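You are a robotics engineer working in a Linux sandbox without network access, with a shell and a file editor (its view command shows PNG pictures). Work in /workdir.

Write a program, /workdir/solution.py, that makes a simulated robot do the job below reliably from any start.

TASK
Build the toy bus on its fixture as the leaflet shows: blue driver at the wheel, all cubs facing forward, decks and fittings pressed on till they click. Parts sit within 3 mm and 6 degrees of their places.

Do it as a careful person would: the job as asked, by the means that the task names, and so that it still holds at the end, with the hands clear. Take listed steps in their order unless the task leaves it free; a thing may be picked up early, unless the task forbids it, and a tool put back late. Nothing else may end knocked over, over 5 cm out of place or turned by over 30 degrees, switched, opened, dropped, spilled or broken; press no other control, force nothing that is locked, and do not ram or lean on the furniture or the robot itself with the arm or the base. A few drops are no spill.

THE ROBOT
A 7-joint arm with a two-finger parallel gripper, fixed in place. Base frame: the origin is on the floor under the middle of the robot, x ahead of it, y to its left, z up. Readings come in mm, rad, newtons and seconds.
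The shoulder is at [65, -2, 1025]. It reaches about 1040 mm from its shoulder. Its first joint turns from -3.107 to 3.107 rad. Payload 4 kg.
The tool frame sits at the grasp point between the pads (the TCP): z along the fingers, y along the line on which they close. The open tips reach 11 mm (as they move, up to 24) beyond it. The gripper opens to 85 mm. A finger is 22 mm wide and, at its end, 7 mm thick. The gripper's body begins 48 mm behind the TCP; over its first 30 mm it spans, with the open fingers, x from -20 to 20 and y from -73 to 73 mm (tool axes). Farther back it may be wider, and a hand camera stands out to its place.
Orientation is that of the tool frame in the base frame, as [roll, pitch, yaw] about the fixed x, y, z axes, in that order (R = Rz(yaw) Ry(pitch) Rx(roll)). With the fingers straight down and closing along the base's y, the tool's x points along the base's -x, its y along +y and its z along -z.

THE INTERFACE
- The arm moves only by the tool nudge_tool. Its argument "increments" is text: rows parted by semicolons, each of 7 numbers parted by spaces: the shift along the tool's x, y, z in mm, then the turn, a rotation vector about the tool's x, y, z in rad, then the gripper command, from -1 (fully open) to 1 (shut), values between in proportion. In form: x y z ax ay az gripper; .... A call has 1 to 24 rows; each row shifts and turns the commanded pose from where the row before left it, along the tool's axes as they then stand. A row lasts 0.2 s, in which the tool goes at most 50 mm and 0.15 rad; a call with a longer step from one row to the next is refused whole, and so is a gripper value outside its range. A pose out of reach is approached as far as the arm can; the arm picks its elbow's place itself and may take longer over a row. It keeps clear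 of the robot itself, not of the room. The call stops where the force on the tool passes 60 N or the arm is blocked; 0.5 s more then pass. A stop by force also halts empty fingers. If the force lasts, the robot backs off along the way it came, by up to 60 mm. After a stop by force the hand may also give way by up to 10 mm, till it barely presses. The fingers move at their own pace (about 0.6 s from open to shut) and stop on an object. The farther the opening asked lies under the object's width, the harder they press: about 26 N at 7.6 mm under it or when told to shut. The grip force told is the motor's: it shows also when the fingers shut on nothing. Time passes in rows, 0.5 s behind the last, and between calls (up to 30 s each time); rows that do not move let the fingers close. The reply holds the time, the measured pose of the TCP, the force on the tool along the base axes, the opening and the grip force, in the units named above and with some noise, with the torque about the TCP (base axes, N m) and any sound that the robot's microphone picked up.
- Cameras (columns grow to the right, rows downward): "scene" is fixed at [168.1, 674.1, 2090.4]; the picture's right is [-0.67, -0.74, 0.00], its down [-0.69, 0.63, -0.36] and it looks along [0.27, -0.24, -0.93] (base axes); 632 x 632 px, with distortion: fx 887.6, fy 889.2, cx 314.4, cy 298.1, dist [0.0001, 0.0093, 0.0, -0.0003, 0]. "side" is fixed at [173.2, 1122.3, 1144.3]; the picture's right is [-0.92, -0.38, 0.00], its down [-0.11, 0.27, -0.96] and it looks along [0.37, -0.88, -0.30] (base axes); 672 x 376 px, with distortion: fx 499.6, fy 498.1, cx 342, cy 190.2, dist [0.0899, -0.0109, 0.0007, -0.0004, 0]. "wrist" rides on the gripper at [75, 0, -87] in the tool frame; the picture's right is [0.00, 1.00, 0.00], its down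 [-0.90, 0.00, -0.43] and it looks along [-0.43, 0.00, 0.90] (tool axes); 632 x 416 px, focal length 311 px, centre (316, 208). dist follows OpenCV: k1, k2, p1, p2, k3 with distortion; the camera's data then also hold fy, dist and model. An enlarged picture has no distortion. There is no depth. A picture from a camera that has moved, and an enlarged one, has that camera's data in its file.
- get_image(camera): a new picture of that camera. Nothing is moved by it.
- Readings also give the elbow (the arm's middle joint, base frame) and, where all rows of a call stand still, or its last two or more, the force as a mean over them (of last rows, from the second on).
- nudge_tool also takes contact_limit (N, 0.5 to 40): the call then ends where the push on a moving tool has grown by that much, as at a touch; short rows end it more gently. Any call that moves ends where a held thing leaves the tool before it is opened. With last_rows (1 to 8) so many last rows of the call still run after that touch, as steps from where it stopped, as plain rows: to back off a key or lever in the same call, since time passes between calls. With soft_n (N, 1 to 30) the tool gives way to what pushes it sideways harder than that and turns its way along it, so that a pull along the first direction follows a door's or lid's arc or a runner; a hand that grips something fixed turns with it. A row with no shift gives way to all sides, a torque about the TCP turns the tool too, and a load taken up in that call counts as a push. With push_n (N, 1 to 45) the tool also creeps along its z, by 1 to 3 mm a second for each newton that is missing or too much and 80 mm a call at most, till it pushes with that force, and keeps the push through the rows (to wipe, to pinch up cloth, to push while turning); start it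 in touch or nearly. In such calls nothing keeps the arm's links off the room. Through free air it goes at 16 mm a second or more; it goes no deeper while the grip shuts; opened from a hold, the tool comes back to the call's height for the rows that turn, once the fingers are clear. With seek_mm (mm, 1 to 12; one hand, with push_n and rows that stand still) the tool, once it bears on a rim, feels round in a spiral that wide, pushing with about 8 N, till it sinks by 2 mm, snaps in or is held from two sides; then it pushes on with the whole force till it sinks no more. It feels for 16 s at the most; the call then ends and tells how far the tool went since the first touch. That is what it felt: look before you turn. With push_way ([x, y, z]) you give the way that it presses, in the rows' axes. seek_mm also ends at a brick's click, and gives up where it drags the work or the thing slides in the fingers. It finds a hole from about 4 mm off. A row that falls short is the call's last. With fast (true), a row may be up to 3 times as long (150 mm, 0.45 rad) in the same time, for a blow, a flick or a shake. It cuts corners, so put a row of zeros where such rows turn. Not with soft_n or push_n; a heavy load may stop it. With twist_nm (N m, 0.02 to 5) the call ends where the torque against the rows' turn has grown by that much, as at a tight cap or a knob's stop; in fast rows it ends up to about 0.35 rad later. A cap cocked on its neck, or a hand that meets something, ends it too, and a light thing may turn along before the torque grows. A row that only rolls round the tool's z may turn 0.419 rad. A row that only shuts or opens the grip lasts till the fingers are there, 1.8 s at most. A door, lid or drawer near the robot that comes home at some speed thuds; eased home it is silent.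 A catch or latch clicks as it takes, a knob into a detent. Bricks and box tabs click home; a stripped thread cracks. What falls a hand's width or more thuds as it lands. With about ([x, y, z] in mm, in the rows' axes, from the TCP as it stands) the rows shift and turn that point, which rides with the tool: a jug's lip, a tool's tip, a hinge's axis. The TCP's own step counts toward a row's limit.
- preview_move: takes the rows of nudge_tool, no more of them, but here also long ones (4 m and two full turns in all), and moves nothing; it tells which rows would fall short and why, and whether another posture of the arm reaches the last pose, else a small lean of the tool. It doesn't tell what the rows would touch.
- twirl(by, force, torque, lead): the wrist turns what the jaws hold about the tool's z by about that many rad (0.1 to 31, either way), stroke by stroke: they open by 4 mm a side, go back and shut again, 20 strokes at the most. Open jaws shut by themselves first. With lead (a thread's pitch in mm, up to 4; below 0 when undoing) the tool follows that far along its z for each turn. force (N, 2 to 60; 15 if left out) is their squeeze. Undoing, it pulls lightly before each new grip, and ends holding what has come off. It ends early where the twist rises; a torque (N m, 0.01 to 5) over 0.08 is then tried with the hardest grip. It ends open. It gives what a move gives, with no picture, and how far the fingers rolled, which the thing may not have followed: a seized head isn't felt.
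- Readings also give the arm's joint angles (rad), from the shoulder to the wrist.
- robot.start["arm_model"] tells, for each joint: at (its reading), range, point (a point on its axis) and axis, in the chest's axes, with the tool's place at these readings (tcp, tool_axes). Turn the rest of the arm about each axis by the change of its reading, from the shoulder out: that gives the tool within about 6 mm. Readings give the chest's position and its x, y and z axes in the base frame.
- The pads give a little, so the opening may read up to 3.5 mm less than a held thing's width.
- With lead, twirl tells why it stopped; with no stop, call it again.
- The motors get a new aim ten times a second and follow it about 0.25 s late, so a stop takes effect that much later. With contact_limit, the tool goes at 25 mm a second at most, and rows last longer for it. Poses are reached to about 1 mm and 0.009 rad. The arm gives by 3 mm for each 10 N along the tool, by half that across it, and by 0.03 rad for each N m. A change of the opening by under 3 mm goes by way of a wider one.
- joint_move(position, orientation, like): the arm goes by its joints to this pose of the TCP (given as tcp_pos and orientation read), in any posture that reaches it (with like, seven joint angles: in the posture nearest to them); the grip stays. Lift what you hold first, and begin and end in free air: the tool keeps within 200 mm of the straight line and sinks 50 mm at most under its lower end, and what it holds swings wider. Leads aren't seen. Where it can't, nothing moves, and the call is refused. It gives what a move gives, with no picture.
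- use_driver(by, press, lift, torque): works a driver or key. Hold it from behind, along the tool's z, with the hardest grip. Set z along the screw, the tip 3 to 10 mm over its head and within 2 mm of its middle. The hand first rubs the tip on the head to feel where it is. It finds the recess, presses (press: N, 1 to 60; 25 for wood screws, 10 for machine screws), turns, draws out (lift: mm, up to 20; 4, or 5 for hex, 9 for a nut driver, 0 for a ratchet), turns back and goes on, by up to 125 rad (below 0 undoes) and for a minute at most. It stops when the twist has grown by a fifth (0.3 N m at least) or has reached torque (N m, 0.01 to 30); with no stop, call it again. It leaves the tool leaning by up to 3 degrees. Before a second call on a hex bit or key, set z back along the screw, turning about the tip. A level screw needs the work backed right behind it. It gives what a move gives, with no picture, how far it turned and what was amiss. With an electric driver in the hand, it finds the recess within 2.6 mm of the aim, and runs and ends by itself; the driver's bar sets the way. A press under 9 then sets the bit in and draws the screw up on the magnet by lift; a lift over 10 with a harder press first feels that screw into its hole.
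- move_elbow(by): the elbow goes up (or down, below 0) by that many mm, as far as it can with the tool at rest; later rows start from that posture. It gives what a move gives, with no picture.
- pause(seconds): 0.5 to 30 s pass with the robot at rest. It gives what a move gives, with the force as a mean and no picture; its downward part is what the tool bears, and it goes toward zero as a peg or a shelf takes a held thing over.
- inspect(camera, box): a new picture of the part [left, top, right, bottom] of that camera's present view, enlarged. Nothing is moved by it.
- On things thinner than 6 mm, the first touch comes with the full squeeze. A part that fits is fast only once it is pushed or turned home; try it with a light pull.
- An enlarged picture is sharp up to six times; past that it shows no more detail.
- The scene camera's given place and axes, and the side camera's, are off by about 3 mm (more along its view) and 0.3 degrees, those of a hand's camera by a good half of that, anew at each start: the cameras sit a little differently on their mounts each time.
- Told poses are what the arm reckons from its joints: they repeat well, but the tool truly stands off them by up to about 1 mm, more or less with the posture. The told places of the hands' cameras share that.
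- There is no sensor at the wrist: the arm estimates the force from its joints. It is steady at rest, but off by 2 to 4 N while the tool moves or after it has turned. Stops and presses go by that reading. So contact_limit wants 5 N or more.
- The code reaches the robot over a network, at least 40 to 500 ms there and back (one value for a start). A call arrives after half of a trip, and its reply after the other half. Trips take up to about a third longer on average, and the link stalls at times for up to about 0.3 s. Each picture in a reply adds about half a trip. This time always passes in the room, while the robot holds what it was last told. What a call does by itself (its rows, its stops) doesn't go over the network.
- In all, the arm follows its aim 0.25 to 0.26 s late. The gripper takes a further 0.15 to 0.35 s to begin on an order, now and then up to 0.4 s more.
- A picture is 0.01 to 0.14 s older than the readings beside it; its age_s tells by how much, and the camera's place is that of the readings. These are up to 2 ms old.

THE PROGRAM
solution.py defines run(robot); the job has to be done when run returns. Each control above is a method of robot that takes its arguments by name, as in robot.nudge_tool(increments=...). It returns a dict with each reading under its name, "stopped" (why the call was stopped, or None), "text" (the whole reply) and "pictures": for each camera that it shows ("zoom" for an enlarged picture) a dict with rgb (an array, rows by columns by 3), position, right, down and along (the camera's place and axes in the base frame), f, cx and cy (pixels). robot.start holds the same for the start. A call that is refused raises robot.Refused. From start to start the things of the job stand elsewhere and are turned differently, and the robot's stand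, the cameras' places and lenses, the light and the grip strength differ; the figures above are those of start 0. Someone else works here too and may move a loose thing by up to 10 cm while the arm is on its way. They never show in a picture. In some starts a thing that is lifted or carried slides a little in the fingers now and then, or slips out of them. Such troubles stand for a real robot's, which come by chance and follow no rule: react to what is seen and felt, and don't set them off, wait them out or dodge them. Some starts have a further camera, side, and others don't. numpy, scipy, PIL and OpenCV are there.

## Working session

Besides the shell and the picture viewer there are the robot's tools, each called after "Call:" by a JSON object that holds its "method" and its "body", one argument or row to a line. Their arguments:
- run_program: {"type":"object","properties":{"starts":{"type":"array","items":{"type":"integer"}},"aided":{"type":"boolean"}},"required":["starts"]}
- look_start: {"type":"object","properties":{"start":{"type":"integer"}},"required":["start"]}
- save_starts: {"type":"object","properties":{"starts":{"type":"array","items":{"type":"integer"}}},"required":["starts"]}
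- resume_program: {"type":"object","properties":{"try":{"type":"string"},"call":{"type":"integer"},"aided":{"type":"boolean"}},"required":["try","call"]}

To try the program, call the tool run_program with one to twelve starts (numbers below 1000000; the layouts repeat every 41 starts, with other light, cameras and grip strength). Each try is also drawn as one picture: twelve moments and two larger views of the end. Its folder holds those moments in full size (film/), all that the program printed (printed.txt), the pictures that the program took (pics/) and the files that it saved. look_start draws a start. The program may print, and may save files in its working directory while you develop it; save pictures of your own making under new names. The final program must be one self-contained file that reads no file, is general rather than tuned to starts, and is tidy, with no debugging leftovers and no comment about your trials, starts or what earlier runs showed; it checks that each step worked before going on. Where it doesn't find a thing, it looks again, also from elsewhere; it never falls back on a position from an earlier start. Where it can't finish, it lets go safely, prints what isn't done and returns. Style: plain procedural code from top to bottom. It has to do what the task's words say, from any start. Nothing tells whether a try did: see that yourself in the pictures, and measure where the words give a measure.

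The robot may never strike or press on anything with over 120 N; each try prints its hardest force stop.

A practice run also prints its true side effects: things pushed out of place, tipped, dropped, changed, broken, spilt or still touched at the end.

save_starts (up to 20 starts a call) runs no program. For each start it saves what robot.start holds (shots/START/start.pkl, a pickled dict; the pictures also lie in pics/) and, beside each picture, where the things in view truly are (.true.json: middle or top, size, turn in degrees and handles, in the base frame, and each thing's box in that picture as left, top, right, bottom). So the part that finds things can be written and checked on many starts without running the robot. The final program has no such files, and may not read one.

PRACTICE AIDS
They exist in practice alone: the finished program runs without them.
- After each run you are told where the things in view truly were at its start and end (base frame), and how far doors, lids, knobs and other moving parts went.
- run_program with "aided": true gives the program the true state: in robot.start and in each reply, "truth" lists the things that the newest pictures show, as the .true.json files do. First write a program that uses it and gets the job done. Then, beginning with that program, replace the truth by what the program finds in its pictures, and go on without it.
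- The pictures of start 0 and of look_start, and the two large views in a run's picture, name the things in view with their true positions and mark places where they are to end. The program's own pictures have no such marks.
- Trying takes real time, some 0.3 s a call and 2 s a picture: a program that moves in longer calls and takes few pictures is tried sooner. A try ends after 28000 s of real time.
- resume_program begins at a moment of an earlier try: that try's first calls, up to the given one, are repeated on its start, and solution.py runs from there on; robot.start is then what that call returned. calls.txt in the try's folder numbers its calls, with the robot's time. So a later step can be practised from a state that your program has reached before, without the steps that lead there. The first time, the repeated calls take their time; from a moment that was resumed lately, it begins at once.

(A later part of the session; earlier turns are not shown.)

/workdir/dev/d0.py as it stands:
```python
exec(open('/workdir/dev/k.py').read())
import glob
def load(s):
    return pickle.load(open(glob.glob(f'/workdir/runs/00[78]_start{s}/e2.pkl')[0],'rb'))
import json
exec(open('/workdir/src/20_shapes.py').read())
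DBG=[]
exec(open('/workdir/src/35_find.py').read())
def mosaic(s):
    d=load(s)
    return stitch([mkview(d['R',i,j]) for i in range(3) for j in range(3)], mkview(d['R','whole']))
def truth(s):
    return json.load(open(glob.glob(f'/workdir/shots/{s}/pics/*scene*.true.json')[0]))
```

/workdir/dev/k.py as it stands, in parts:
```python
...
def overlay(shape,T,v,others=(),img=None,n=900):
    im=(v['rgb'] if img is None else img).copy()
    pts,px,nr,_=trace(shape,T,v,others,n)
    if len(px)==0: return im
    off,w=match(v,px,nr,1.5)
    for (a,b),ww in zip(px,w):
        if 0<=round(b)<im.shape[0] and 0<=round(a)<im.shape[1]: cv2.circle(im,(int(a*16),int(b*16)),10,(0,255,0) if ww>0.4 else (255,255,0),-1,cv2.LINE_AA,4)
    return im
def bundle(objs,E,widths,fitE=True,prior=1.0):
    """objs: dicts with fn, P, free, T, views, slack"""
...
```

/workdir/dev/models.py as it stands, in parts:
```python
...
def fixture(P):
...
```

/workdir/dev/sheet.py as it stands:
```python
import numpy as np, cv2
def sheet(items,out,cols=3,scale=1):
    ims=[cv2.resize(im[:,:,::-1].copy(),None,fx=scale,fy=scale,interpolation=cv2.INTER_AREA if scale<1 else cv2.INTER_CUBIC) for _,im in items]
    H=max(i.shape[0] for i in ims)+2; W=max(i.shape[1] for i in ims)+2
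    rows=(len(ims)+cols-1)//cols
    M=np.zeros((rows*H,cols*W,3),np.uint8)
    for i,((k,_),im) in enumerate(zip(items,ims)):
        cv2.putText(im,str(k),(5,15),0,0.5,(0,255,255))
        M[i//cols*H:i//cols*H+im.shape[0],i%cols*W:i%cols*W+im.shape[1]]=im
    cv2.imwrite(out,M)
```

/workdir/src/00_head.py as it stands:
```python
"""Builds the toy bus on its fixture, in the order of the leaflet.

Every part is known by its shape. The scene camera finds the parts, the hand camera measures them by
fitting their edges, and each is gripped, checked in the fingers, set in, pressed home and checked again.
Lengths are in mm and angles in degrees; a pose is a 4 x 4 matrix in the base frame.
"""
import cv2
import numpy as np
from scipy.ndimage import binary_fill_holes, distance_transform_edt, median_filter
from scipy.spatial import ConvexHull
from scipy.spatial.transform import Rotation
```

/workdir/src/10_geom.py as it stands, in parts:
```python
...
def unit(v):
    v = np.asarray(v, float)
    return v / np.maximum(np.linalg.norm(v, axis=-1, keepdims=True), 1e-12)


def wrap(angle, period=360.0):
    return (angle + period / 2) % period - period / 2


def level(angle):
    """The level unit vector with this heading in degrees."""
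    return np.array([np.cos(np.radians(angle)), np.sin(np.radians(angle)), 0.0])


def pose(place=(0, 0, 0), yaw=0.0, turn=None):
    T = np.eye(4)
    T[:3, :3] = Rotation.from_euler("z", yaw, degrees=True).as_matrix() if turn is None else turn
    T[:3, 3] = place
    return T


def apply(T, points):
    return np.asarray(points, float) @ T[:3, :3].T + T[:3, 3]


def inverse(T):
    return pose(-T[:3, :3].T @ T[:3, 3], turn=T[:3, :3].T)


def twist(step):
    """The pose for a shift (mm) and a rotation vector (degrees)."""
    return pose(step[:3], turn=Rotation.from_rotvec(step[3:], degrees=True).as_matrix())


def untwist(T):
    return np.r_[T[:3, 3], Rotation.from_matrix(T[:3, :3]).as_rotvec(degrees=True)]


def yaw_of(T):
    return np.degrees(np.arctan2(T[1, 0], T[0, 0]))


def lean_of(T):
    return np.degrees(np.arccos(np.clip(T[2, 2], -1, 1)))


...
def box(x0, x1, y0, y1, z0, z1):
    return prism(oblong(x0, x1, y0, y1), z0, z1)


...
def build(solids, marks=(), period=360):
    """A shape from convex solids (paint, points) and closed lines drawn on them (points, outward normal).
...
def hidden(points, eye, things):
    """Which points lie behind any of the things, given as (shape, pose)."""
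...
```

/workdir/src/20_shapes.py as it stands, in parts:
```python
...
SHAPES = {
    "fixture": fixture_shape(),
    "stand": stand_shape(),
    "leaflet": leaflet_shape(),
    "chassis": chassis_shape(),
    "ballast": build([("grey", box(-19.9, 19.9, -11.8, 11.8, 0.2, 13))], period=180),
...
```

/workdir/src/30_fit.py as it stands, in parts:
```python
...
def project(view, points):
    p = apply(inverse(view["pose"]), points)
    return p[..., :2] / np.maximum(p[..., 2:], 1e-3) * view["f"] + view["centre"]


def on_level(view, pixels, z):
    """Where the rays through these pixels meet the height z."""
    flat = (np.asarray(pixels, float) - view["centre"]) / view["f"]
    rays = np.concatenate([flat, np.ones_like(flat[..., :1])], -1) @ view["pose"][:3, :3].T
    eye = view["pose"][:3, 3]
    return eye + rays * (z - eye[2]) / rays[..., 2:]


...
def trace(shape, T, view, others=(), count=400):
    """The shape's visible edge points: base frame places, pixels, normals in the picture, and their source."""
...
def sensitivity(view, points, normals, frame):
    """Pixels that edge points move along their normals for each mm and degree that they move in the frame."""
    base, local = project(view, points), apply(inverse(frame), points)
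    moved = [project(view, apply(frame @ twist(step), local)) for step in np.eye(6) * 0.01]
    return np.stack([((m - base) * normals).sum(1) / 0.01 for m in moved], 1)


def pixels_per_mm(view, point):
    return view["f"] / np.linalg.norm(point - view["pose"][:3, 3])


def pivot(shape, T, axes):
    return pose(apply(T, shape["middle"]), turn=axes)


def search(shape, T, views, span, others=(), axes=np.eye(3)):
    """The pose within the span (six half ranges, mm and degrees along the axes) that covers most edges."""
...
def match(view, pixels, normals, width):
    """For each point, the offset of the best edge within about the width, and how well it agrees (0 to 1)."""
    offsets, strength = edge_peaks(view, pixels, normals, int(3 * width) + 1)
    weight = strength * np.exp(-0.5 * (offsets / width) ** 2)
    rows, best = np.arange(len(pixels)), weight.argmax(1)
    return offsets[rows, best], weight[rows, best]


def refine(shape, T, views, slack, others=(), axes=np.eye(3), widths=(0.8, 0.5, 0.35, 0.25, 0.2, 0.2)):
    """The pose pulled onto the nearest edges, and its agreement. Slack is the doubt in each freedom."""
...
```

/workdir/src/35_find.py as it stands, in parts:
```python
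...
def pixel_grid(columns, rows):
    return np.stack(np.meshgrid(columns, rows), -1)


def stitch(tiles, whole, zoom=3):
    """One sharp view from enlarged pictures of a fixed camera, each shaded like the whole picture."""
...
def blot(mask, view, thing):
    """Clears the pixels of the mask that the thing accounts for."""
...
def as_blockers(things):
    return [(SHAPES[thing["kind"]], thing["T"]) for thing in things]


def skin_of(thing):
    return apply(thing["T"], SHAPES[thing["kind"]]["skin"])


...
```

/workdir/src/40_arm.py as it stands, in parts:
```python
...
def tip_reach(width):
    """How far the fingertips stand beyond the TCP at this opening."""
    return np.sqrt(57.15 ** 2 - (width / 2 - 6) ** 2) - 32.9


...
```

View /workdir/dev/m1.png

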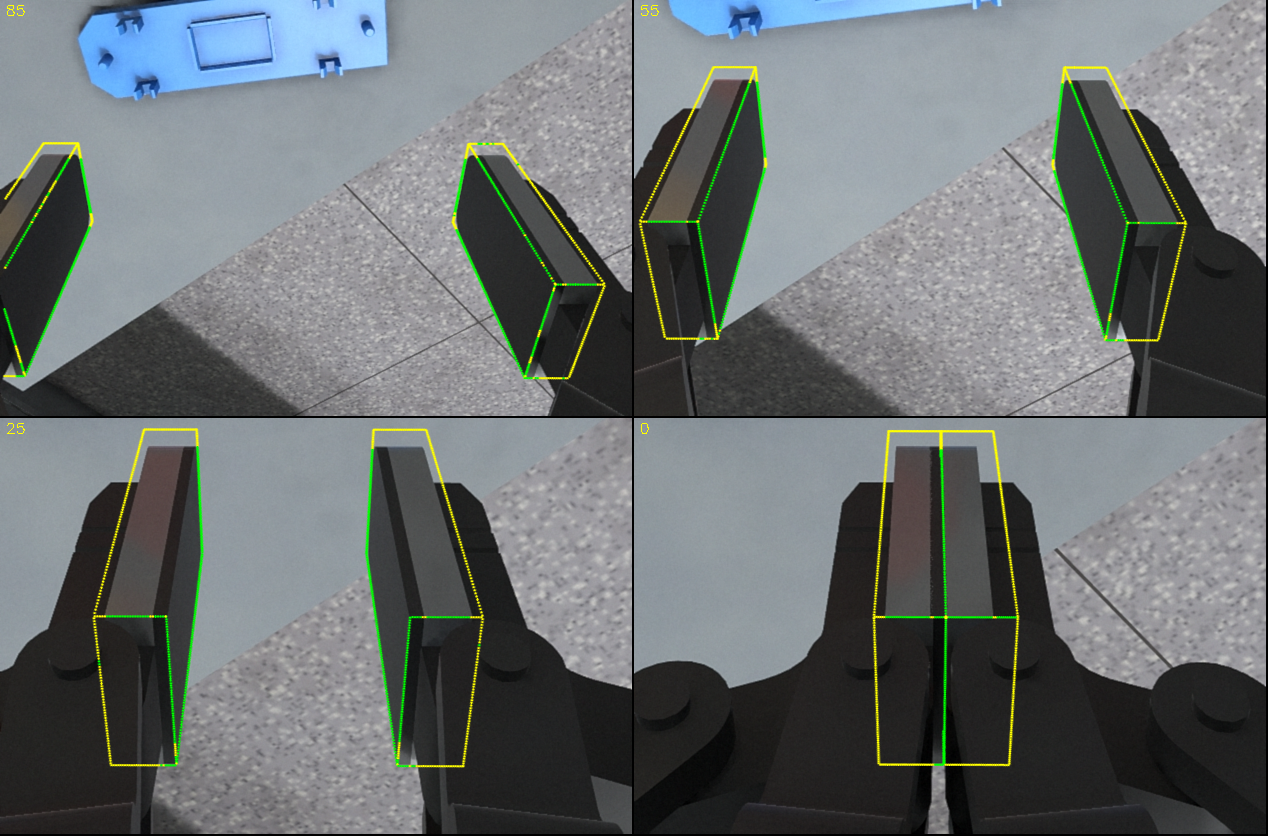

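```bash
cd /workdir; grep -n -A28 "^side" runs/006_start10/printed.txt | cut -c1-400 | head -50; cat > dev/t3.py <<'EOF'
exec(open('/workdir/dev/d0.py').read())
exec(open('/workdir/src/40_arm.py').read())
d=pickle.load(open('runs/006_start10/e1.pkl','rb'))
it=[]
for k in d:
  if k[0]=='g' and k[2] in (85,25,0):
    v=d[k]; W=v['w']; tip=tip_reach(W)
    sh=build([("grey",box(-11,11,s*W/2,s*(W/2+7.5),tip-38,tip)) for s in (-1,1)])
    T=v['tool']; v['blockers']=[]
    im=overlay(sh,T,v,n=150); c=project(v,T[:3,3]).astype(int)
    it.append((k,im[max(0,c[1]-100):c[1]+60,max(0,c[0]-110):c[0]+110]))
sheet(it,'dev/m1.png',3,2.0)
EOF
OMP_NUM_THREADS=1 python3 dev/t3.py
```

```text
19:side [-437.6 1071.6 1203.3] [ 0.68 -0.67 -0.28]
20-time_s: 49.2
21-tcp_pos: [370.1, 309.9, 763.8]
22-orientation: [-3.14, 0.0, 0.002]
23-force: [-1.0, 0.0, -1.0]
24-torque: [0.01, -0.24, 0.08]
25-gripper_width: 0.0
26-gripper_force: 22.3
27-joint angles: [1.215, 0.798, 0.658, 1.902, -0.747, 0.702, -0.103]
28-elbow: [172.0, 283.2, 1316.1]
29-joints allow a turn about the tool's z of: [3.316, -4.887]
30-chest position: [-0.2, 0.0, 1024.8]
31-chest axes: [[1.0, 0.0, 0.0], [0.0, 1.0, 0.0], [0.0, 0.0, 1.0]]
32-stopped in row 10: the force on the tool changed by as much as was asked; the commanded pose now lies on the row's line, as far along as the tool got
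33-time_s: 50.3
34-tcp_pos: [370.0, 309.9, 763.8]
35-orientation: [-3.14, 0.0, 0.002]
36-force: [-1.0, 0.2, -1.4]
37-mean force: [-1.08, 0.14, -1.27]
38-torque: [-0.02, -0.26, 0.08]
39-gripper_width: 0.0
40-gripper_force: 22.2
41-joint angles: [1.215, 0.798, 0.658, 1.904, -0.747, 0.702, -0.103]
42-elbow: [172.0, 283.2, 1316.1]
43-chest position: [-0.2, 0.0, 1024.8]
44-chest axes: [[1.0, 0.0, 0.0], [0.0, 1.0, 0.0], [0.0, 0.0, 1.0]]
45-bonnet 47.9 30.2 [-1.9, -0.5, -0.2]
46-show [ 0.7 -0.2 -0.5] [ 0.11  0.31 -0.17] [-2.2, -0.5, -1.8] None
47-pillar 11.6 30.8 [-0.8, -0.3, -0.7]
```

View /workdir/dev/m1.png

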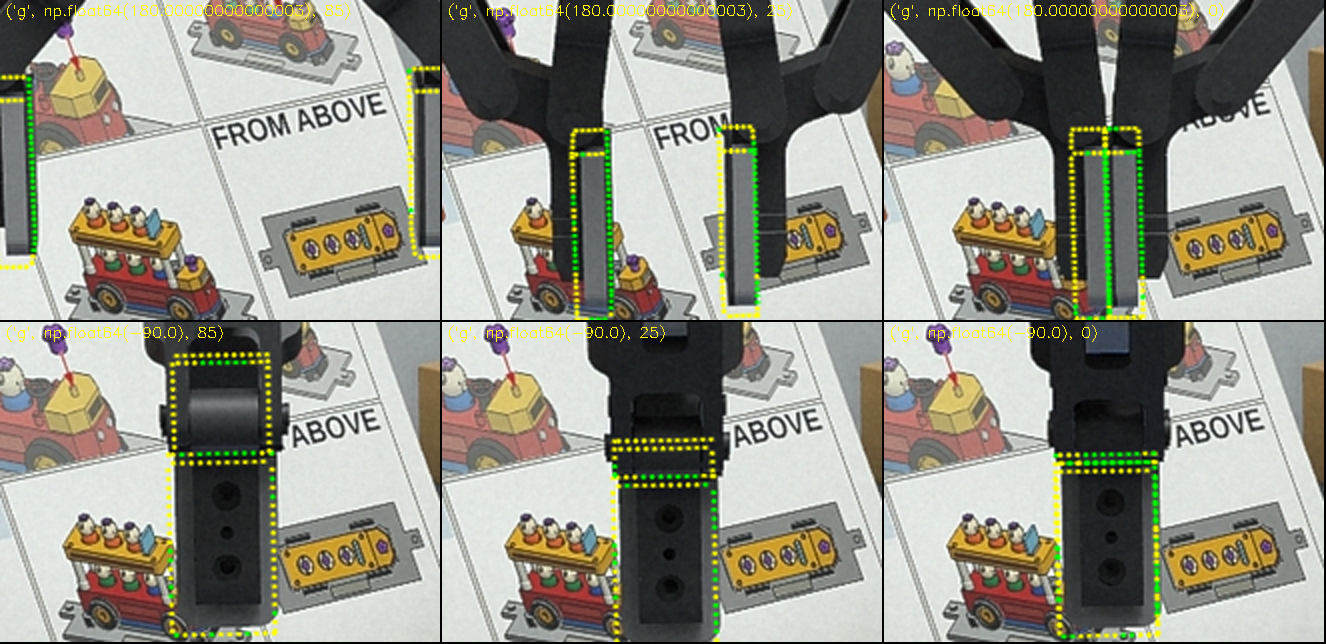

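```bash
cd /workdir; cat > dev/t3.py <<'EOF'
exec(open('/workdir/dev/d0.py').read())
exec(open('/workdir/src/40_arm.py').read())
d=pickle.load(open('runs/006_start10/e1.pkl','rb'))
it=[]
E=twist(np.array([-1.182,-1.238,2.383,0.037,-0.277,-0.055]))
for w in (85,55,25):
    v=d['f',w]; W=v['w']; tip=tip_reach(W)
    def fn(P):
        a=np.linspace(0,np.pi/2,5)
        out=[(s*P['hw'],tip-P['rear']) for s in (-1,1)]+[(s*(P['hw']-P['r']+P['r']*np.cos(t)),tip-P['r']+P['r']*np.sin(t)) for s in (-1,1) for t in a]
        return [("grey",np.array([[x,s*(W/2+y),z] for x,z in out for y in (P['in'],P['th'])])) for s in (-1,1)],[]
    o=dict(name='pads',fn=fn,P=dict(hw=11,rear=38,r=4.5,th=6.3,**{'in':0}),free=['hw','rear','r','th','in'],T=v['tool'],views=[v],slack=np.array([0,0,0,0,0,0]))
    bundle([o],E,[.5,.4,.3,.2,.15,.15],fitE=False)
    it.append((w,overlay(o['shape'],o['T'],v)))
sheet(it,'dev/m1.png',2,1.0)
EOF
OMP_NUM_THREADS=1 python3 dev/t3.py
```

```text
pads [331.96 420.53 931.8 ] -40.33 [0.74] hw=10.86 rear=37.63 r=5.44 th=6.71 in=0.07
E [-1.182, -1.238, 2.383, 0.037, -0.277, -0.055]
pads [331.96 420.52 931.79] -40.33 [0.72] hw=10.89 rear=37.63 r=5.29 th=6.60 in=0.01
E [-1.182, -1.238, 2.383, 0.037, -0.277, -0.055]
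pads [331.95 420.52 931.8 ] -40.33 [0.73] hw=10.96 rear=37.65 r=5.34 th=6.65 in=0.10
E [-1.182, -1.238, 2.383, 0.037, -0.277, -0.055]
```

View /workdir/dev/m1.png

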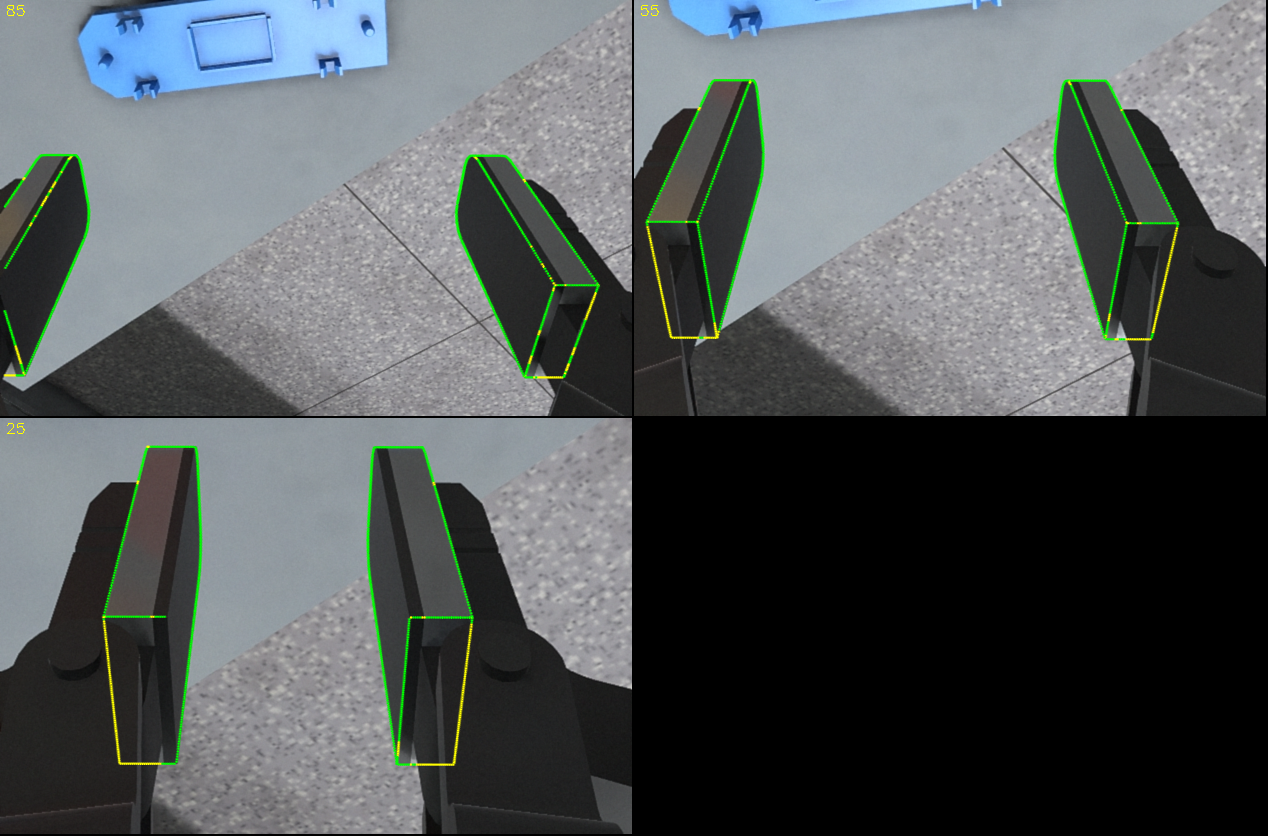

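```bash
cd /workdir; cat > src/40_arm.py <<'EOF'
# ---------------------------------------------------------------- the arm

CAMERA = pose((75, 0, -87), turn=np.array([[0, 1, 0], [-0.9023, 0, -0.431], [-0.431, 0, 0.9023]]).T)
REACH = (262, 712)
STATE = {}


class Setback(Exception):
    """A step didn't go as planned."""


def aim(place, heading, lean=(0, 0, 0)):
    """The tool pointing down with its x (the camera's side) along the heading, leant by a rotation vector."""
    turn = Rotation.from_rotvec(lean, degrees=True) * Rotation.from_euler("xz", [180, heading], degrees=True)
    return pose(place, turn=turn.as_matrix())


def raised(T, rise):
    return pose((0, 0, rise)) @ T


def bearing(v):
    return np.degrees(np.arctan2(v[1], v[0]))


def wrist_of(T):
    """The wrist's place as seen from the shoulder."""
    return T[:3, 3] - STATE["hand length"] * T[:3, 2] - STATE["shoulder"]


def polar(T):
    """A tool pose as the wrist's distance and bearing, the TCP's height, the roll, and the lean aside and inward."""
    wrist = wrist_of(T)
    axis = np.cross([0, 0, -1], T[:3, 2])
    lean = unit(axis) * np.degrees(np.arctan2(np.linalg.norm(axis), -T[2, 2]))
    heading = yaw_of(Rotation.from_rotvec(-lean, degrees=True).as_matrix() @ T[:3, :3])
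    return np.array([np.hypot(*wrist[:2]), bearing(wrist), T[2, 3], wrap(heading - bearing(wrist)),
                     *apply(pose(yaw=-bearing(wrist)), lean)[:2]])


def from_polar(p):
    distance, azimuth, height, roll, *lean = p
    T = aim((0, 0, 0), azimuth + roll, apply(pose(yaw=azimuth), [*lean, 0]))
    T[:3, 3] = STATE["shoulder"] + level(azimuth) * distance + STATE["hand length"] * T[:3, 2]
    T[2, 3] = height
    return T


def in_reach(T):
    _, azimuth, _, roll, aside, _ = polar(T)
    return REACH[0] < np.linalg.norm(wrist_of(T)) < REACH[1] and abs(roll) + abs(aside) < 160 and abs(azimuth) < 120


def way_through(goals, stride):
    """Poses from the first goal through the others, on arcs round the robot and at most a row apart."""
    way = [goals[0]]
    for goal in goals[1:]:
        start, end = polar(way[-1]), polar(goal)
        rough = [from_polar(p) for p in np.linspace(start, end, 5)]
        steps = np.array([untwist(inverse(a) @ b) for a, b in zip(rough, rough[1:])])
        rows = 4 * np.max(np.linalg.norm(steps.reshape(4, 2, 3), axis=2) / [stride, 7.5])
        way += [from_polar(p) for p in np.linspace(start, end, int(np.ceil(rows - 0.01)) + 1)[1:]]
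    return way


def note(reply):
    STATE["tool"] = pose(reply["tcp_pos"], turn=Rotation.from_euler("xyz", reply["orientation"]).as_matrix())
    STATE["width"] = reply["gripper_width"]
    if STATE["held"]:
        STATE["held"]["T"] = STATE["tool"] @ STATE["hold"]
    return reply


def send(steps, **options):
    """Runs rows of six numbers (mm and degrees in the tool's axes) with the present grip order."""
    for first in range(0, len(steps), 24):
        rows, aimed = [], STATE["aimed"]
        for step in steps[first:first + 24]:
            rows.append(" ".join("%.5f" % v for v in [*step[:3], *np.radians(step[3:]), STATE["grip"]]))
            aimed = aimed @ twist(step)
        reply = note(STATE["robot"].nudge_tool(increments="; ".join(rows), **options))
        # The arm doesn't tell its commanded pose: it is reckoned here and drawn toward the readings.
        off = untwist(inverse(aimed) @ STATE["tool"])
        astray = reply["stopped"] or np.abs(off).max() > 2.5
        STATE["aimed"] = aimed @ twist(off * (1.0 if astray else 0.25))
        if reply["stopped"]:
            break
    return reply


def move(*goals, stride=42.0, **options):
    way = way_through([STATE["aimed"], *goals], stride)
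    return send([untwist(inverse(a) @ b) for a, b in zip(way, way[1:])] + [np.zeros(6)], **options)


def go(*goals):
    """Moves through free air, and checks that the tool got there."""
    reply = move(*goals)
    if reply["stopped"] or np.abs(untwist(inverse(goals[-1]) @ STATE["tool"])).max() > 4:
        raise Setback("the arm didn't get there: %s" % reply["stopped"])


def set_grip(width):
    STATE["grip"] = float(np.clip(1 - width / 42.5, -1, 1))
    return send([np.zeros(6)])


# ---------------------------------------------------------------- the room that the hand needs

def tip_reach(width):
    """How far the fingertips stand beyond the TCP at this opening."""
    return np.sqrt(57.15 ** 2 - (width / 2 - 6) ** 2) - 32.9


def hand_boxes(width):
    """Ranges of x, |y| and z that hold pads, their backs, knuckles, links, palm, wrist, plug and camera."""
    w, tip = width / 2, tip_reach(width)
    return np.array([[-11, 11, w, w + 7.5, tip - 38, tip], [-8, 8, w + 7.5, w + 14, tip - 38, tip - 6.5],
                     [-14, 14, w + 3, w + 32, tip - 58, tip - 36], [-20, 20, w + 3, 73, -95, tip - 50],
                     [-20, 20, 0, 73, -95, -48], [-42, 42, 0, 42, -330, -85], [-57, -35, 0, 17, -112, -72],
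                     [35, 97, 0, 14, -112, -75]])


def distance_to(boxes, points):
    """The least distance between boxes and points, 30 at the most."""
    low, high = boxes[:, None, 0::2], boxes[:, None, 1::2]
    points = points[((points > low.min(0) - 30) & (points < high.max(0) + 30)).all(1)]
    return np.sqrt((np.maximum(low - points, points - high).clip(0) ** 2).sum(2).min(initial=900))


def clearance(tool, width, points):
    local = apply(inverse(tool), points)
    local[:, 1] = np.abs(local[:, 1])
    return distance_to(hand_boxes(width), local)


def hand_bottom(tool, width):
    boxes = hand_boxes(width)
    boxes[:, 2] = -boxes[:, 3]
    return tool[2, 3] + (boxes.reshape(-1, 3, 2) * tool[2, :3, None]).min(2).sum(1).min()


def bottom_of(kind, T):
    return apply(T, SHAPES[kind]["corners"])[:, 2].min()


def others(*these):
    return [thing for thing in STATE["things"] if not any(thing is this for this in these)]


def cloud(things):
    return np.vstack([np.zeros((0, 3))] + [skin_of(thing) for thing in things])


def passing_room(tool, points):
    """The clearance of the hand together with what it holds."""
    room = clearance(tool, STATE["width"], points)
    if STATE["held"]:
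        corners = SHAPES[STATE["held"]["kind"]]["corners"]
        bounds = np.c_[corners.min(0), corners.max(0)].reshape(1, 6)
        room = min(room, distance_to(bounds, apply(inverse(tool @ STATE["hold"]), points)))
    return room


def cruising(T, rise, radius):
    """The two poses by which the tool leaves T for a height over the table: straight up, then drawn in."""
    bottom = hand_bottom(T, STATE["width"])
    if STATE["held"]:
        bottom = min(bottom, bottom_of(STATE["held"]["kind"], T @ STATE["hold"]))
    lift, wrist, reach = max(STATE["table"] + rise - bottom, 0), wrist_of(T), REACH[1] - 2
    headroom = np.sqrt(max(reach ** 2 - wrist[:2] @ wrist[:2], 0)) - wrist[2]
    high = polar(raised(T, lift))
    high[0] = min(high[0], radius, np.sqrt(reach ** 2 - (wrist[2] + lift) ** 2))
    return [raised(T, np.clip(headroom, 0, lift)), from_polar(high)]


def travel(goal):
    """Goes to the goal by the lowest way that keeps clear of all things."""
    points = cloud(others(STATE["held"]))
    points = points[points[:, 2] > STATE["table"] + 40][::3]
    best = None
    for radius, rise in itertools.product((800, 540, 440), (65, 95, 125, 160, 200)):
        vias = cruising(STATE["aimed"], rise, radius) + cruising(goal, rise, radius)[::-1]
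        room = min(passing_room(T, points) for T in way_through(vias, 25))
        if not best or room > best[0]:
            best = room, vias
        if room > 11:
            break
    go(*best[1], goal)


EOF
cat > src/45_look.py <<'EOF'
# ---------------------------------------------------------------- looking

def make_view(picture, mount=np.eye(4)):
    axes = np.stack([picture["right"], picture["down"], picture["along"]], 1)
    told = pose(picture["position"], turn=Rotation.from_matrix(axes).as_matrix())
    return dict(rgb=picture["rgb"], told=told, pose=told @ mount, f=picture["f"],
                centre=np.array([picture["cx"], picture["cy"]]) - 0.5, blockers=[])


def enlarged(camera, left_top_right_bottom, mount=np.eye(4)):
    reply = STATE["robot"].inspect(camera=camera, box=[int(round(v)) for v in left_top_right_bottom])
    return make_view(reply["pictures"]["zoom"], mount)


def pads_shape(width):
    a, tip = np.linspace(0, np.pi / 2, 5), tip_reach(width)
    half = [(10.9, tip - 37.6), *zip(5.6 + 5.3 * np.cos(a), tip - 5.3 + 5.3 * np.sin(a))]
    return build([("grey", np.array([[u * x, side * (width / 2 + y), z] for x, z in half for u in (-1, 1)
                                     for y in (0.05, 6.65)])) for side in (-1, 1)])


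def hand_view(points, margin=8.0):
    """An enlarged picture of these points from the hand camera, which knows what the fingers hide."""
    whole = dict(STATE["wrist view"], pose=STATE["tool"] @ CAMERA @ STATE["mount"])
    size, pixels = np.array(whole["rgb"].shape[1::-1], float), project(whole, points)
    low, high = np.clip(pixels.min(0), 0, size), np.clip(pixels.max(0), 0, size)
    span = size * np.clip(((high - low + 2 * margin * pixels_per_mm(whole, points.mean(0))) / size).max(), 1 / 6, 1)
    corner = np.clip((low + high - span) / 2, 0, size - span)
    view = enlarged("wrist", [*corner, *(corner + span)], STATE["mount"])
    view["tool"] = view["told"] @ inverse(CAMERA)
    planes = [np.c_[np.vstack([-np.eye(3), np.eye(3)]) * [1, side, 1], np.r_[ranges[0::2], -ranges[1::2]] - 0.5]
              for ranges in hand_boxes(STATE["width"])[:5] for side in (-1, 1)]
    view["blockers"] = [(dict(planes=planes), view["tool"])]
    return view


def corners_of(thing):
    return apply(thing["T"], SHAPES[thing["kind"]]["corners"])


def middle_of(thing):
    return apply(thing["T"], SHAPES[thing["kind"]]["middle"])


def around(thing, reach=60):
    """The other things that come within this reach of the thing."""
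    return [other for other in others(thing) if np.linalg.norm(middle_of(other) - middle_of(thing))
            < reach + SHAPES[other["kind"]]["radius"] + SHAPES[thing["kind"]]["radius"]]


def viewpoints(thing, distance):
    """Free tool poses that show the thing from about this distance, each with its share of the thing in sight."""
    middle, points = middle_of(thing), cloud(others(STATE["held"]))[::3]
    azimuth, blockers = bearing(middle - STATE["shoulder"]), as_blockers(around(thing, 150))
    targets = skin_of(thing)[::len(SHAPES[thing["kind"]]["skin"]) // 60]
    found = []
    for roll in range(-135, 136, 45):
        for lean, further in itertools.product((0, -15, -28, -40, 15), (0, 40, 80)):
            T = aim(middle, azimuth + roll, level(azimuth + 90) * lean) @ pose((0, 0, -distance - further))
            if in_reach(T) and hand_bottom(T, 85) > STATE["table"] + 60 and clearance(T, 85, points) > 14:
                found.append((T, 1 - hidden(targets, apply(T, CAMERA[:3, 3]), blockers).mean()))
                break
    if not found:
        raise Setback("there is no place from which to see the " + thing["kind"])
    return found


def two_views(thing, margin):
    """Pictures of the thing from two sides that lie well apart."""
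    middle = middle_of(thing)

    def worth(pair):
        (a, seen_a), (b, seen_b) = pair
        sight_a, sight_b = (unit(apply(T, CAMERA[:3, 3]) - middle) for T in (a, b))
        detour = abs(polar(a)[3] - polar(STATE["tool"])[3]) + abs(polar(a)[3] - polar(b)[3])
        return np.linalg.norm(sight_a - sight_b) + 0.7 * min(seen_a, seen_b) - detour / 2000

    views = []
    for T, _ in max(itertools.product(viewpoints(thing, 75 + 0.3 * SHAPES[thing["kind"]]["radius"]), repeat=2), key=worth):
        travel(T)
        views.append(hand_view(corners_of(thing), margin))
    return views


def survey(azimuth):
    """A sharp view of the whole table from the scene camera, with the arm parked to one side."""
    travel(from_polar([400, azimuth, STATE["shoulder"][2] + 10, 0, 0, 0]))
    whole = make_view(STATE["robot"].get_image(camera="scene")["pictures"]["scene"], STATE["scene mount"])
    size = np.array(whole["rgb"].shape[1::-1])
    corners = [np.array(tile) * (size - 2) / 3 for tile in itertools.product(range(3), repeat=2)]
    return stitch([enlarged("scene", [*corner, *(corner + (size + 4) / 3)]) for corner in corners], whole)


def calibrate(fixture):
    """Finds how the hand camera truly sits, the table's height and the fixture's pose; the rest follows the fixture."""
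    shape, first_guess = SHAPES["fixture"], fixture["T"]
    set_grip(50)
    views = []
    for T, _ in viewpoints(fixture, 140)[::2]:
        travel(T)
        views.append(hand_view(corners_of(fixture), 16))
    pads = pads_shape(STATE["width"])
    close = dict(hand_view(apply(STATE["tool"], pads["corners"]), 6), blockers=[])
    seeming = search(pads, close["tool"], [close], (5, 5, 7, 0, 0, 0))
    seeming, _ = refine(pads, seeming, [close], (3, 3, 3, 0, 0, 0))
    mount = inverse(close["told"]) @ close["tool"] @ inverse(seeming) @ close["told"]
    for view in views:
        view["pose"] = view["told"] @ mount
    guesses = [search(shape, first_guess @ pose(yaw=yaw), views, (20, 20, 8, 0, 0, 2)) for yaw in (0, 180)]
    guesses = [search(shape, T, views, (4, 4, 4, 0, 0, 1)) for T in guesses]
    T, _ = max((refine(shape, T, views, (3, 3, 3, 0, 0, 2), widths=(1, 0.8, 0.6)) for T in guesses), key=lambda fit: fit[1])
    doubt = np.array([3, 3, 3, 0.3, 0.3, 0.3, 5, 5, 5, 0.001, 0.001, 2])
    for width in (1, 0.8, 0.6, 0.45, 0.35, 0.25, 0.2, 0.2):
        frame = pivot(shape, T, np.eye(3))
        normal, target, agreements = np.diag(1 / doubt ** 2), np.zeros(12), []
        for model, place, view in [(shape, T, view) for view in views] + [(pads, close["tool"], close)]:
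            view["pose"] = view["told"] @ mount
            points, pixels, normals, _ = trace(model, place, view, count=700)
            scale = pixels_per_mm(view, place[:3, 3])
            offset, weight = match(view, pixels, normals, max(width * scale, 1.0))
            J = np.c_[-sensitivity(view, points, normals, view["pose"]),
                      sensitivity(view, points, normals, frame) * (model is shape)] / scale
            normal += J.T @ (J * weight[:, None])
            target += J.T @ (weight * offset / scale)
            agreements.append(weight.mean())
        step = np.linalg.solve(normal, target)
        mount, T = mount @ twist(step[:6]), frame @ twist(step[6:]) @ inverse(frame) @ T
    if min(np.mean(agreements), agreements[-1]) < 0.35:
        raise Setback("the hand camera doesn't make out the fixture and the fingers")
    shift, scene = pose(T[:3, 3] - first_guess[:3, 3]), STATE["scene view"]["pose"]
    for thing in STATE["things"]:
        thing["T"] = shift @ thing["T"]
    fixture["T"] = T
    STATE.update({"mount": mount, "table": T[2, 3], "scene mount": inverse(scene) @ shift @ scene})
    return agreements


EOF
python3 - <<'EOF'
import re
p='/workdir/src/00_head.py'; s=open(p).read()
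if 'itertools' not in s: s=s.replace('import cv2\n','import itertools\n\nimport cv2\n')
open(p,'w').write(s)
EOF
python3 -c "
import pickle,numpy as np
w=pickle.load(open('/workdir/dev/worlds.pkl','rb')); print(type(w), list(w)[:3]); x=w[0]; print(type(x)); print([ (k,type(v)) for k,v in x.items()] if isinstance(x,dict) else [type(i) for i in x])
for s in w:
    th=w[s]['things']; print(s,[(t['kind'][:5],t['T'][:2,3].round().tolist(),round(float(np.degrees(np.arctan2(t['T'][1,0],t['T'][0,0]))))) for t in th if t['kind'] in ('stand','fixture','leaflet')])
"
```

```text
<class 'dict'> [0, 1, 2]
<class 'dict'>
[('things', <class 'list'>), ('top', <class 'dict'>), ('table', <class 'numpy.ndarray'>), ('shape', <class 'tuple'>), ('votes', <class 'list'>)]
0 [('leafl', [779.0, 245.0], -1), ('fixtu', [550.0, 242.0], -90), ('stand', [465.0, 7.0], 90)]
1 [('leafl', [734.0, 238.0], 4), ('fixtu', [513.0, 241.0], -90), ('stand', [428.0, 5.0], 90)]
2 [('leafl', [774.0, 83.0], -2), ('fixtu', [550.0, 138.0], -90), ('stand', [465.0, -95.0], 90)]
3 [('leafl', [766.0, 189.0], -2), ('fixtu', [544.0, 183.0], -90), ('stand', [459.0, -52.0], 90)]
4 [('leafl', [825.0, 274.0], -1), ('fixtu', [599.0, 299.0], -90), ('stand', [514.0, 64.0], 90)]
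5 [('leafl', [872.0, 288.0], -2), ('fixtu', [650.0, 239.0], -90), ('stand', [565.0, 4.0], 90)]
6 [('leafl', [804.0, 201.0], 0), ('fixtu', [586.0, 235.0], -90), ('stand', [501.0, -1.0], 90)]
7 [('leafl', [624.0, 59.0], -2), ('fixtu', [444.0, 139.0], -90), ('stand', [360.0, -95.0], 90)]
8 [('leafl', [764.0, 178.0], 2), ('fixtu', [543.0, 236.0], -90), ('stand', [459.0, 3.0], 90)]
9 [('leafl', [704.0, 435.0], -2), ('fixtu', [493.0, 343.0], -90), ('stand', [408.0, 109.0], 90)]
10 [('leafl', [662.0, 243.0], -2), ('fixtu', [452.0, 192.0], -90), ('stand', [366.0, -44.0], 90)]
11 [('leafl', [815.0, 180.0], 3), ('fixtu', [599.0, 195.0], -90), ('stand', [513.0, -41.0], 90)]
12 [('leafl', [803.0, 290.0], 2), ('fixtu', [595.0, 287.0], -90), ('stand', [511.0, 52.0], 90)]
13 [('leafl', [757.0, 330.0], 1), ('fixtu', [548.0, 336.0], -90), ('stand', [463.0, 102.0], 90)]
14 [('leafl', [867.0, 185.0], -1), ('fixtu', [655.0, 191.0], -90), ('stand', [570.0, -45.0], 90)]
15 [('leafl', [761.0, 330.0], -3), ('fixtu', [553.0, 293.0], -90), ('stand', [466.0, 58.0], 90)]
16 [('leafl', [870.0, 205.0], -2), ('fixtu', [656.0, 235.0], -90), ('stand', [570.0, -0.0], 90)]
17 [('leafl', [818.0, 119.0], 1), ('fixtu', [597.0, 140.0], -90), ('stand', [513.0, -96.0], 90)]
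18 [('leafl', [759.0, 170.0], -2), ('fixtu', [552.0, 192.0], -90), ('stand', [467.0, -41.0], 90)]
19 [('leafl', [707.0, 159.0], 0), ('fixtu', [500.0, 137.0], -90), ('stand', [416.0, -98.0], 90)]
```

```bash
cd /workdir; ls runs/007_start0 runs/007_start0/pics | head -40; head -5 runs/007_start0/calls.txt | cut -c1-200; df -h /workdir | tail -1
cat > src/50_grip.py <<'EOF'
# ---------------------------------------------------------------- choosing grips

# Ways to grip: the pinched point, how far the tips go past it, the width there, and the tool's headings.
ALONG, ACROSS, ANY = (0, 180), (90, 270), range(0, 360, 30)
GRIPS = {
    "chassis": [((x, 0, 4.5), 3, 52, ALONG) for x in (0, -12, 12)],
    "ballast": [((0, 0, 9.5), 4, 23.8, ALONG), ((0, 0, 9.5), 4, 39.8, ACROSS)],
    "wheel set": [((0, 0, 20), 10, 75.8, ALONG)],
    "lower deck": [((x, 0, 20), 10, 52, ALONG) for x in (0, -12, 12)],
    "steering wheel": [((0, 0, 14.4), 4.5, 19, ANY)],
    "cub": [((0, 0, 28.7), 11, 25.2, ALONG)],
    "bonnet": [((-3, 0, 10), 4.5, 47.9, ALONG), ((0, 0, 10), 4.5, 28, ACROSS)],
    "flower": [((0, 0, 12), 4, 17.7, range(18, 360, 36))],
    "pillar": [((0, 0, 34), 8, 11.6, ANY), ((0, 0, 38), 5, 11.6, ANY)],
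    "upper deck": [((x, 0, 10), 7, 52, ALONG) for x in (0, -12, 12)],
    "windscreen": [((0, 0, 24), 9, 3.7, ACROSS), ((0, 0, 24), 9, 33.2, ALONG)],
}
# These only serve to move a part on the table.
SPARE_GRIPS = {kind: [((x, 0, z), z / 2, 52, ALONG) for x in (-30, 30, -50, 50)]
               for kind, z in (("chassis", 4.5), ("lower deck", 20), ("upper deck", 10))}
SPARE_GRIPS["cub"] = [((0, 0, 28.7), 14, 21.5, ACROSS)]
HOVER = 32


def grips_of(thing, tilts, spare=False):
    """Tool poses in the thing's frame, tilted about the closing line and kept off the table."""
    ways = GRIPS[thing["kind"]] + SPARE_GRIPS.get(thing["kind"], []) * spare
    for rank, (point, depth, width, headings) in enumerate(ways):
        for heading, tilt in itertools.product(headings, tilts):
            G = aim(point, heading, level(heading + 90) * tilt) @ pose((0, 0, depth - tip_reach(width)))
            tool = thing["T"] @ G
            if tool[2, 2] < -0.6 and abs(tool[2, 1]) < 0.25:
                lacks = max(1.2 - hand_bottom(G, width), STATE["table"] + 1.2 - hand_bottom(tool, width), 0)
                back = lacks / min(-tool[2, 2], -G[2, 2])
                if back < depth + 11 * abs(np.sin(np.radians(tilt))):
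                    yield dict(pose=G @ pose((0, 0, -back)), width=width, cost=0.6 * rank + abs(tilt) / 12 + back / 3)


def near_points(things, place):
    points = cloud(things)
    return points[np.linalg.norm(points[:, :2] - place[:2], axis=1) < 110 + 1.2 * (points[:, 2] - STATE["table"])]


def open_grips(thing, grips, obstacles):
    """The grips to which the hand gets, best first, each with the opening that leaves most room."""
    points, found = near_points(obstacles + [thing], middle_of(thing)), []
    for grip in grips:
        tool = thing["T"] @ grip["pose"]
        if in_reach(tool) and in_reach(raised(tool, 55)):
            room, opening = max((clearance(tool, w, points), w) for w in np.minimum(grip["width"] + np.array([12, 7]), 85))
            if room > 2:
                found.append(dict(grip, opening=opening, cost=grip["cost"] - min(room, 4.5)))
    return sorted(found, key=lambda grip: grip["cost"])


def alike(kind, T):
    """The poses in which the part looks as it does at T."""
    return [T @ pose(yaw=yaw) for yaw in range(0, 360, SHAPES[kind]["period"] or 30)]


def best_plan(thing, grips, goals, obstacles):
    """The best of the grips with the one of the goals at which it can set the thing down, or None."""
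    points, plans = near_points(obstacles, goals[0][:3, 3]), []
    for grip, goal in itertools.product(grips, goals):
        tool = goal @ grip["pose"]
        if in_reach(tool) and in_reach(raised(tool, HOVER + 8)):
            roll, first_roll = polar(tool)[3], polar(thing["T"] @ grip["pose"])[3]
            plans.append(dict(grip, goal=goal, cost=grip["cost"] + (abs(roll) + abs(first_roll)) / 300))
    best = None
    for plan in sorted(plans, key=lambda plan: plan["cost"]):
        if best and best["cost"] <= plan["cost"]:
            break
        room = min(clearance(plan["goal"] @ plan["pose"], plan["width"] + slack, points) for slack in (0, 6))
        plan["cost"] += max(4 - room, 0)
        if room > 1 and (not best or plan["cost"] < best["cost"]):
            best = plan
    return best


def fixed_things():
    return [thing for thing in STATE["things"] if thing["kind"] in FURNITURE or thing.get("built")]


def loose_things():
    return others(*fixed_things())


def fitting_grips(thing, goals):
    """The most upright grips with which the thing can be fitted on the bus."""
    for tilts in ([0], [-12, 12], [-24, 24]):
        grips = list(grips_of(dict(thing, T=goals[0]), tilts))
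        if best_plan(thing, grips, goals, fixed_things()):
            return list(grips_of(thing, tilts))
    raise Setback("the hand can't get to the place of the " + thing["kind"])


def free_spots(thing):
    """Places on the open table with room round the thing for the hand, the handiest first."""
    top, room = STATE["table view"], STATE["table mask"].astype(np.uint8)
    for other in others(thing):
        blot(room, top, other)
    room = distance_transform_edt(room) / 0.8 - SHAPES[thing["kind"]]["radius"]
    pixels = pixel_grid(*[np.arange(0, len(room), 20)] * 2).reshape(-1, 2)
    spots, room = on_level(top, pixels, STATE["table"]), room[pixels[:, 1], pixels[:, 0]]
    distance = np.linalg.norm(spots[:, :2] - STATE["shoulder"][:2], axis=1)
    cost = np.linalg.norm(spots - thing["T"][:3, 3], axis=1) + 8 * np.maximum(65 - room, 0)
    return [spots[k] for k in np.argsort(cost) if room[k] > 25 and 330 < distance[k] < 600]


def moving_plan(thing, obstacles):
    """A plan to stand the thing upright on a free spot, or None."""
    tilts = range(-36, 37, 12) if lean_of(thing["T"]) < 20 else range(-50, 51, 10)
    grips = open_grips(thing, grips_of(thing, tilts, spare=True), obstacles)[:12]
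    for spot in free_spots(thing)[:25] if grips else []:
        plan = best_plan(thing, grips, [pose(spot, yaw) for yaw in ANY], others(thing))
        if plan:
            return plan
    return None


def in_the_way(thing, plan):
    """The loose things that the hand would touch in following the plan."""
    return [other for other in loose_things() if other is not thing and
            (clearance(thing["T"] @ plan["pose"], plan["opening"], skin_of(other)) < 2.5
             or clearance(plan["goal"] @ plan["pose"], plan["width"] + 6, skin_of(other)) < 1.5)]


EOF
cat > dev/p0.py <<'EOF'
import sys,time,pickle,glob,json
for f in sorted(glob.glob('/workdir/src/*.py')): exec(open(f).read())
np.set_printoptions(precision=2,suppress=True,linewidth=160)
sys.path.insert(0,'/workdir/dev')
from sheet import sheet
EOF
cat > dev/p1.py <<'EOF'
exec(open('/workdir/dev/p0.py').read())
W=pickle.load(open('/workdir/dev/worlds.pkl','rb'))
STEPS=[("chassis",None,"fixture",(0,0,15.7)),("ballast",None,"chassis",(0,0,8)),("wheel set",None,"chassis",(-52,0,-5)),("wheel set",None,"chassis",(52,0,-5)),("lower deck",None,"chassis",(0,0,8)),("steering wheel",None,"lower deck",(41,0,30)),("cub","green","lower deck",(-52,0,18)),("cub","green","lower deck",(-17,0,18)),("cub","blue","lower deck",(18,0,18)),("bonnet",None,"lower deck",(68.5,0,30)),("flower",None,"bonnet",(1.4,0,15))]+[("pillar",None,"lower deck",(x,y,30)) for x in (-76,44) for y in (-19,19)]+[("upper deck",None,"lower deck",(-16,0,72)),("windscreen",None,"upper deck",(47.3,0,5))]+[("cub","orange","upper deck",(x,0,6)) for x in (-39,-6,27)]
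for s in map(int,sys.argv[1:]):
    w=W[s]; things=[dict(t) for t in w['things']]
    cubs=[t for t in things if t['kind']=='cub']
    for t,v in zip(cubs,w['votes']): t['votes']=v
    STATE.clear(); STATE.update({'things':things,'table':740.,'shoulder':np.array([65,-2,1025.]),'hand length':309.5,'held':None,'table view':w['top'],'table mask':np.unpackbits(w['table'])[:w['shape'][0]*w['shape'][1]].reshape(w['shape'])})
    log=[]; t0=time.time()
    for kind,shirt,sup,place in STEPS:
        fx=[t for t in things if t['kind']=='fixture'][0]
        th=min((t for t in loose_things() if t['kind']==kind),key=lambda t:(shirt and -(t['votes'][shirt]>=max(t['votes'].values())) or 0,np.linalg.norm(t['T'][:3,3]-fx['T'][:3,3])))
        goal=[t for t in things if t['kind']==sup][0]['T']@pose(place); goals=alike(kind,goal)
        for attempt in range(5):
            try: grips=fitting_grips(th,goals)
            except Setback as e: log.append('!!'+str(e)); break
            plan=best_plan(th,open_grips(th,grips,others(th)),goals,others(th))
            if plan:
                if plan['pose'][2,2]>-.99: log.append('tilted '+kind)
                break
            ideal=best_plan(th,open_grips(th,grips,fixed_things()),goals,fixed_things())
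            cands=(in_the_way(th,ideal) if ideal else [])+[th]
            mp=moving_plan(th,fixed_things())
            if mp: cands+=in_the_way(th,mp)
            for c in cands:
                mp=moving_plan(c,others(c))
                if mp:
                    log.append('%s: move %s %s tilt %.0f'%(kind,'self' if c is th else c['kind'],c['T'][:2,3].round().astype(int).tolist(),180-lean_of(mp['pose']))); c['T']=mp['goal']; break
            else:
                log.append('!!STUCK %s %s yaw %.0f'%(kind,th['T'][:2,3].round(),yaw_of(th['T']))); break
        th['T']=goal; th['built']=True
    print(s,'%.0fs'%(time.time()-t0),'; '.join(log))
EOF
export OMP_NUM_THREADS=1; (python3 dev/p1.py 0 1 2 3 4 5 6 7 8 9 > /tmp/a.txt 2>&1 &  python3 dev/p1.py 10 11 12 13 14 15 16 17 18 19 > /tmp/b.txt 2>&1; wait); cat /tmp/a.txt /tmp/b.txt
```

```text
runs/007_start0:
calls.txt
e2.pkl
film
film.png
pics
printed.txt
solution.py

runs/007_start0/pics:
000_scene.json
000_scene.png
000_side.json
000_side.png
000_wrist.json
000_wrist.png
004_scene.json
004_scene.png
005_zoom.json
005_zoom.png
006_zoom.json
006_zoom.png
007_zoom.json
007_zoom.png
008_zoom.json
008_zoom.png
009_zoom.json
009_zoom.png
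010_zoom.json
010_zoom.png
011_zoom.json
011_zoom.png
012_zoom.json
012_zoom.png
013_zoom.json
013_zoom.png
016_scene.json
016_scene.png
018_zoom.json
018_zoom.png
1 6.2 s nudge_tool
2 8.2 s nudge_tool
3 8.3 s get_image
4 8.6 s inspect
5 8.8 s inspect
/dev/vda        252G  2.5G   79G   3% /
Traceback (most recent call last):
  File "/workdir/dev/p1.py", line 12, in <module>
    th=min((t for t in loose_things() if t['kind']==kind),key=lambda t:(shirt and -(t['votes'][shirt]>=max(t['votes'].values())) or 0,np.linalg.norm(t['T'][:3,3]-fx['T'][:3,3])))
  File "/workdir/dev/p1.py", line 12, in <lambda>
    th=min((t for t in loose_things() if t['kind']==kind),key=lambda t:(shirt and -(t['votes'][shirt]>=max(t['votes'].values())) or 0,np.linalg.norm(t['T'][:3,3]-fx['T'][:3,3])))
                                                                                    ~~~~~~~~~~^^^^^^^
TypeError: 'NoneType' object is not subscriptable
Traceback (most recent call last):
  File "/workdir/dev/p1.py", line 12, in <module>
    th=min((t for t in loose_things() if t['kind']==kind),key=lambda t:(shirt and -(t['votes'][shirt]>=max(t['votes'].values())) or 0,np.linalg.norm(t['T'][:3,3]-fx['T'][:3,3])))
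  File "/workdir/dev/p1.py", line 12, in <lambda>
    th=min((t for t in loose_things() if t['kind']==kind),key=lambda t:(shirt and -(t['votes'][shirt]>=max(t['votes'].values())) or 0,np.linalg.norm(t['T'][:3,3]-fx['T'][:3,3])))
                                                                                    ~~~~~~~~~~^^^^^^^
TypeError: 'NoneType' object is not subscriptable
```

```bash
cd /workdir; sed -i "s/for t,v in zip(cubs,w\['votes'\])/for t,v in zip(things,w['votes'])/" dev/p1.py
export OMP_NUM_THREADS=1; (python3 dev/p1.py 0 1 2 3 4 5 6 7 8 9 > /tmp/a.txt 2>&1 &  python3 dev/p1.py 10 11 12 13 14 15 16 17 18 19 > /tmp/b.txt 2>&1; wait); cat /tmp/a.txt /tmp/b.txt
```

```text
Traceback (most recent call last):
  File "/workdir/dev/p1.py", line 12, in <module>
    th=min((t for t in loose_things() if t['kind']==kind),key=lambda t:(shirt and -(t['votes'][shirt]>=max(t['votes'].values())) or 0,np.linalg.norm(t['T'][:3,3]-fx['T'][:3,3])))
  File "/workdir/dev/p1.py", line 12, in <lambda>
    th=min((t for t in loose_things() if t['kind']==kind),key=lambda t:(shirt and -(t['votes'][shirt]>=max(t['votes'].values())) or 0,np.linalg.norm(t['T'][:3,3]-fx['T'][:3,3])))
                                                                                  ^^^^^^^^^^^^^^^^^^^^^^^^^^^^^^^^^^^^^^^^^^^^^^
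TypeError: The numpy boolean negative, the `-` operator, is not supported, use the `~` operator or the logical_not function instead.
Traceback (most recent call last):
  File "/workdir/dev/p1.py", line 12, in <module>
    th=min((t for t in loose_things() if t['kind']==kind),key=lambda t:(shirt and -(t['votes'][shirt]>=max(t['votes'].values())) or 0,np.linalg.norm(t['T'][:3,3]-fx['T'][:3,3])))
  File "/workdir/dev/p1.py", line 12, in <lambda>
    th=min((t for t in loose_things() if t['kind']==kind),key=lambda t:(shirt and -(t['votes'][shirt]>=max(t['votes'].values())) or 0,np.linalg.norm(t['T'][:3,3]-fx['T'][:3,3])))
                                                                                  ^^^^^^^^^^^^^^^^^^^^^^^^^^^^^^^^^^^^^^^^^^^^^^
TypeError: The numpy boolean negative, the `-` operator, is not supported, use the `~` operator or the logical_not function instead.
```

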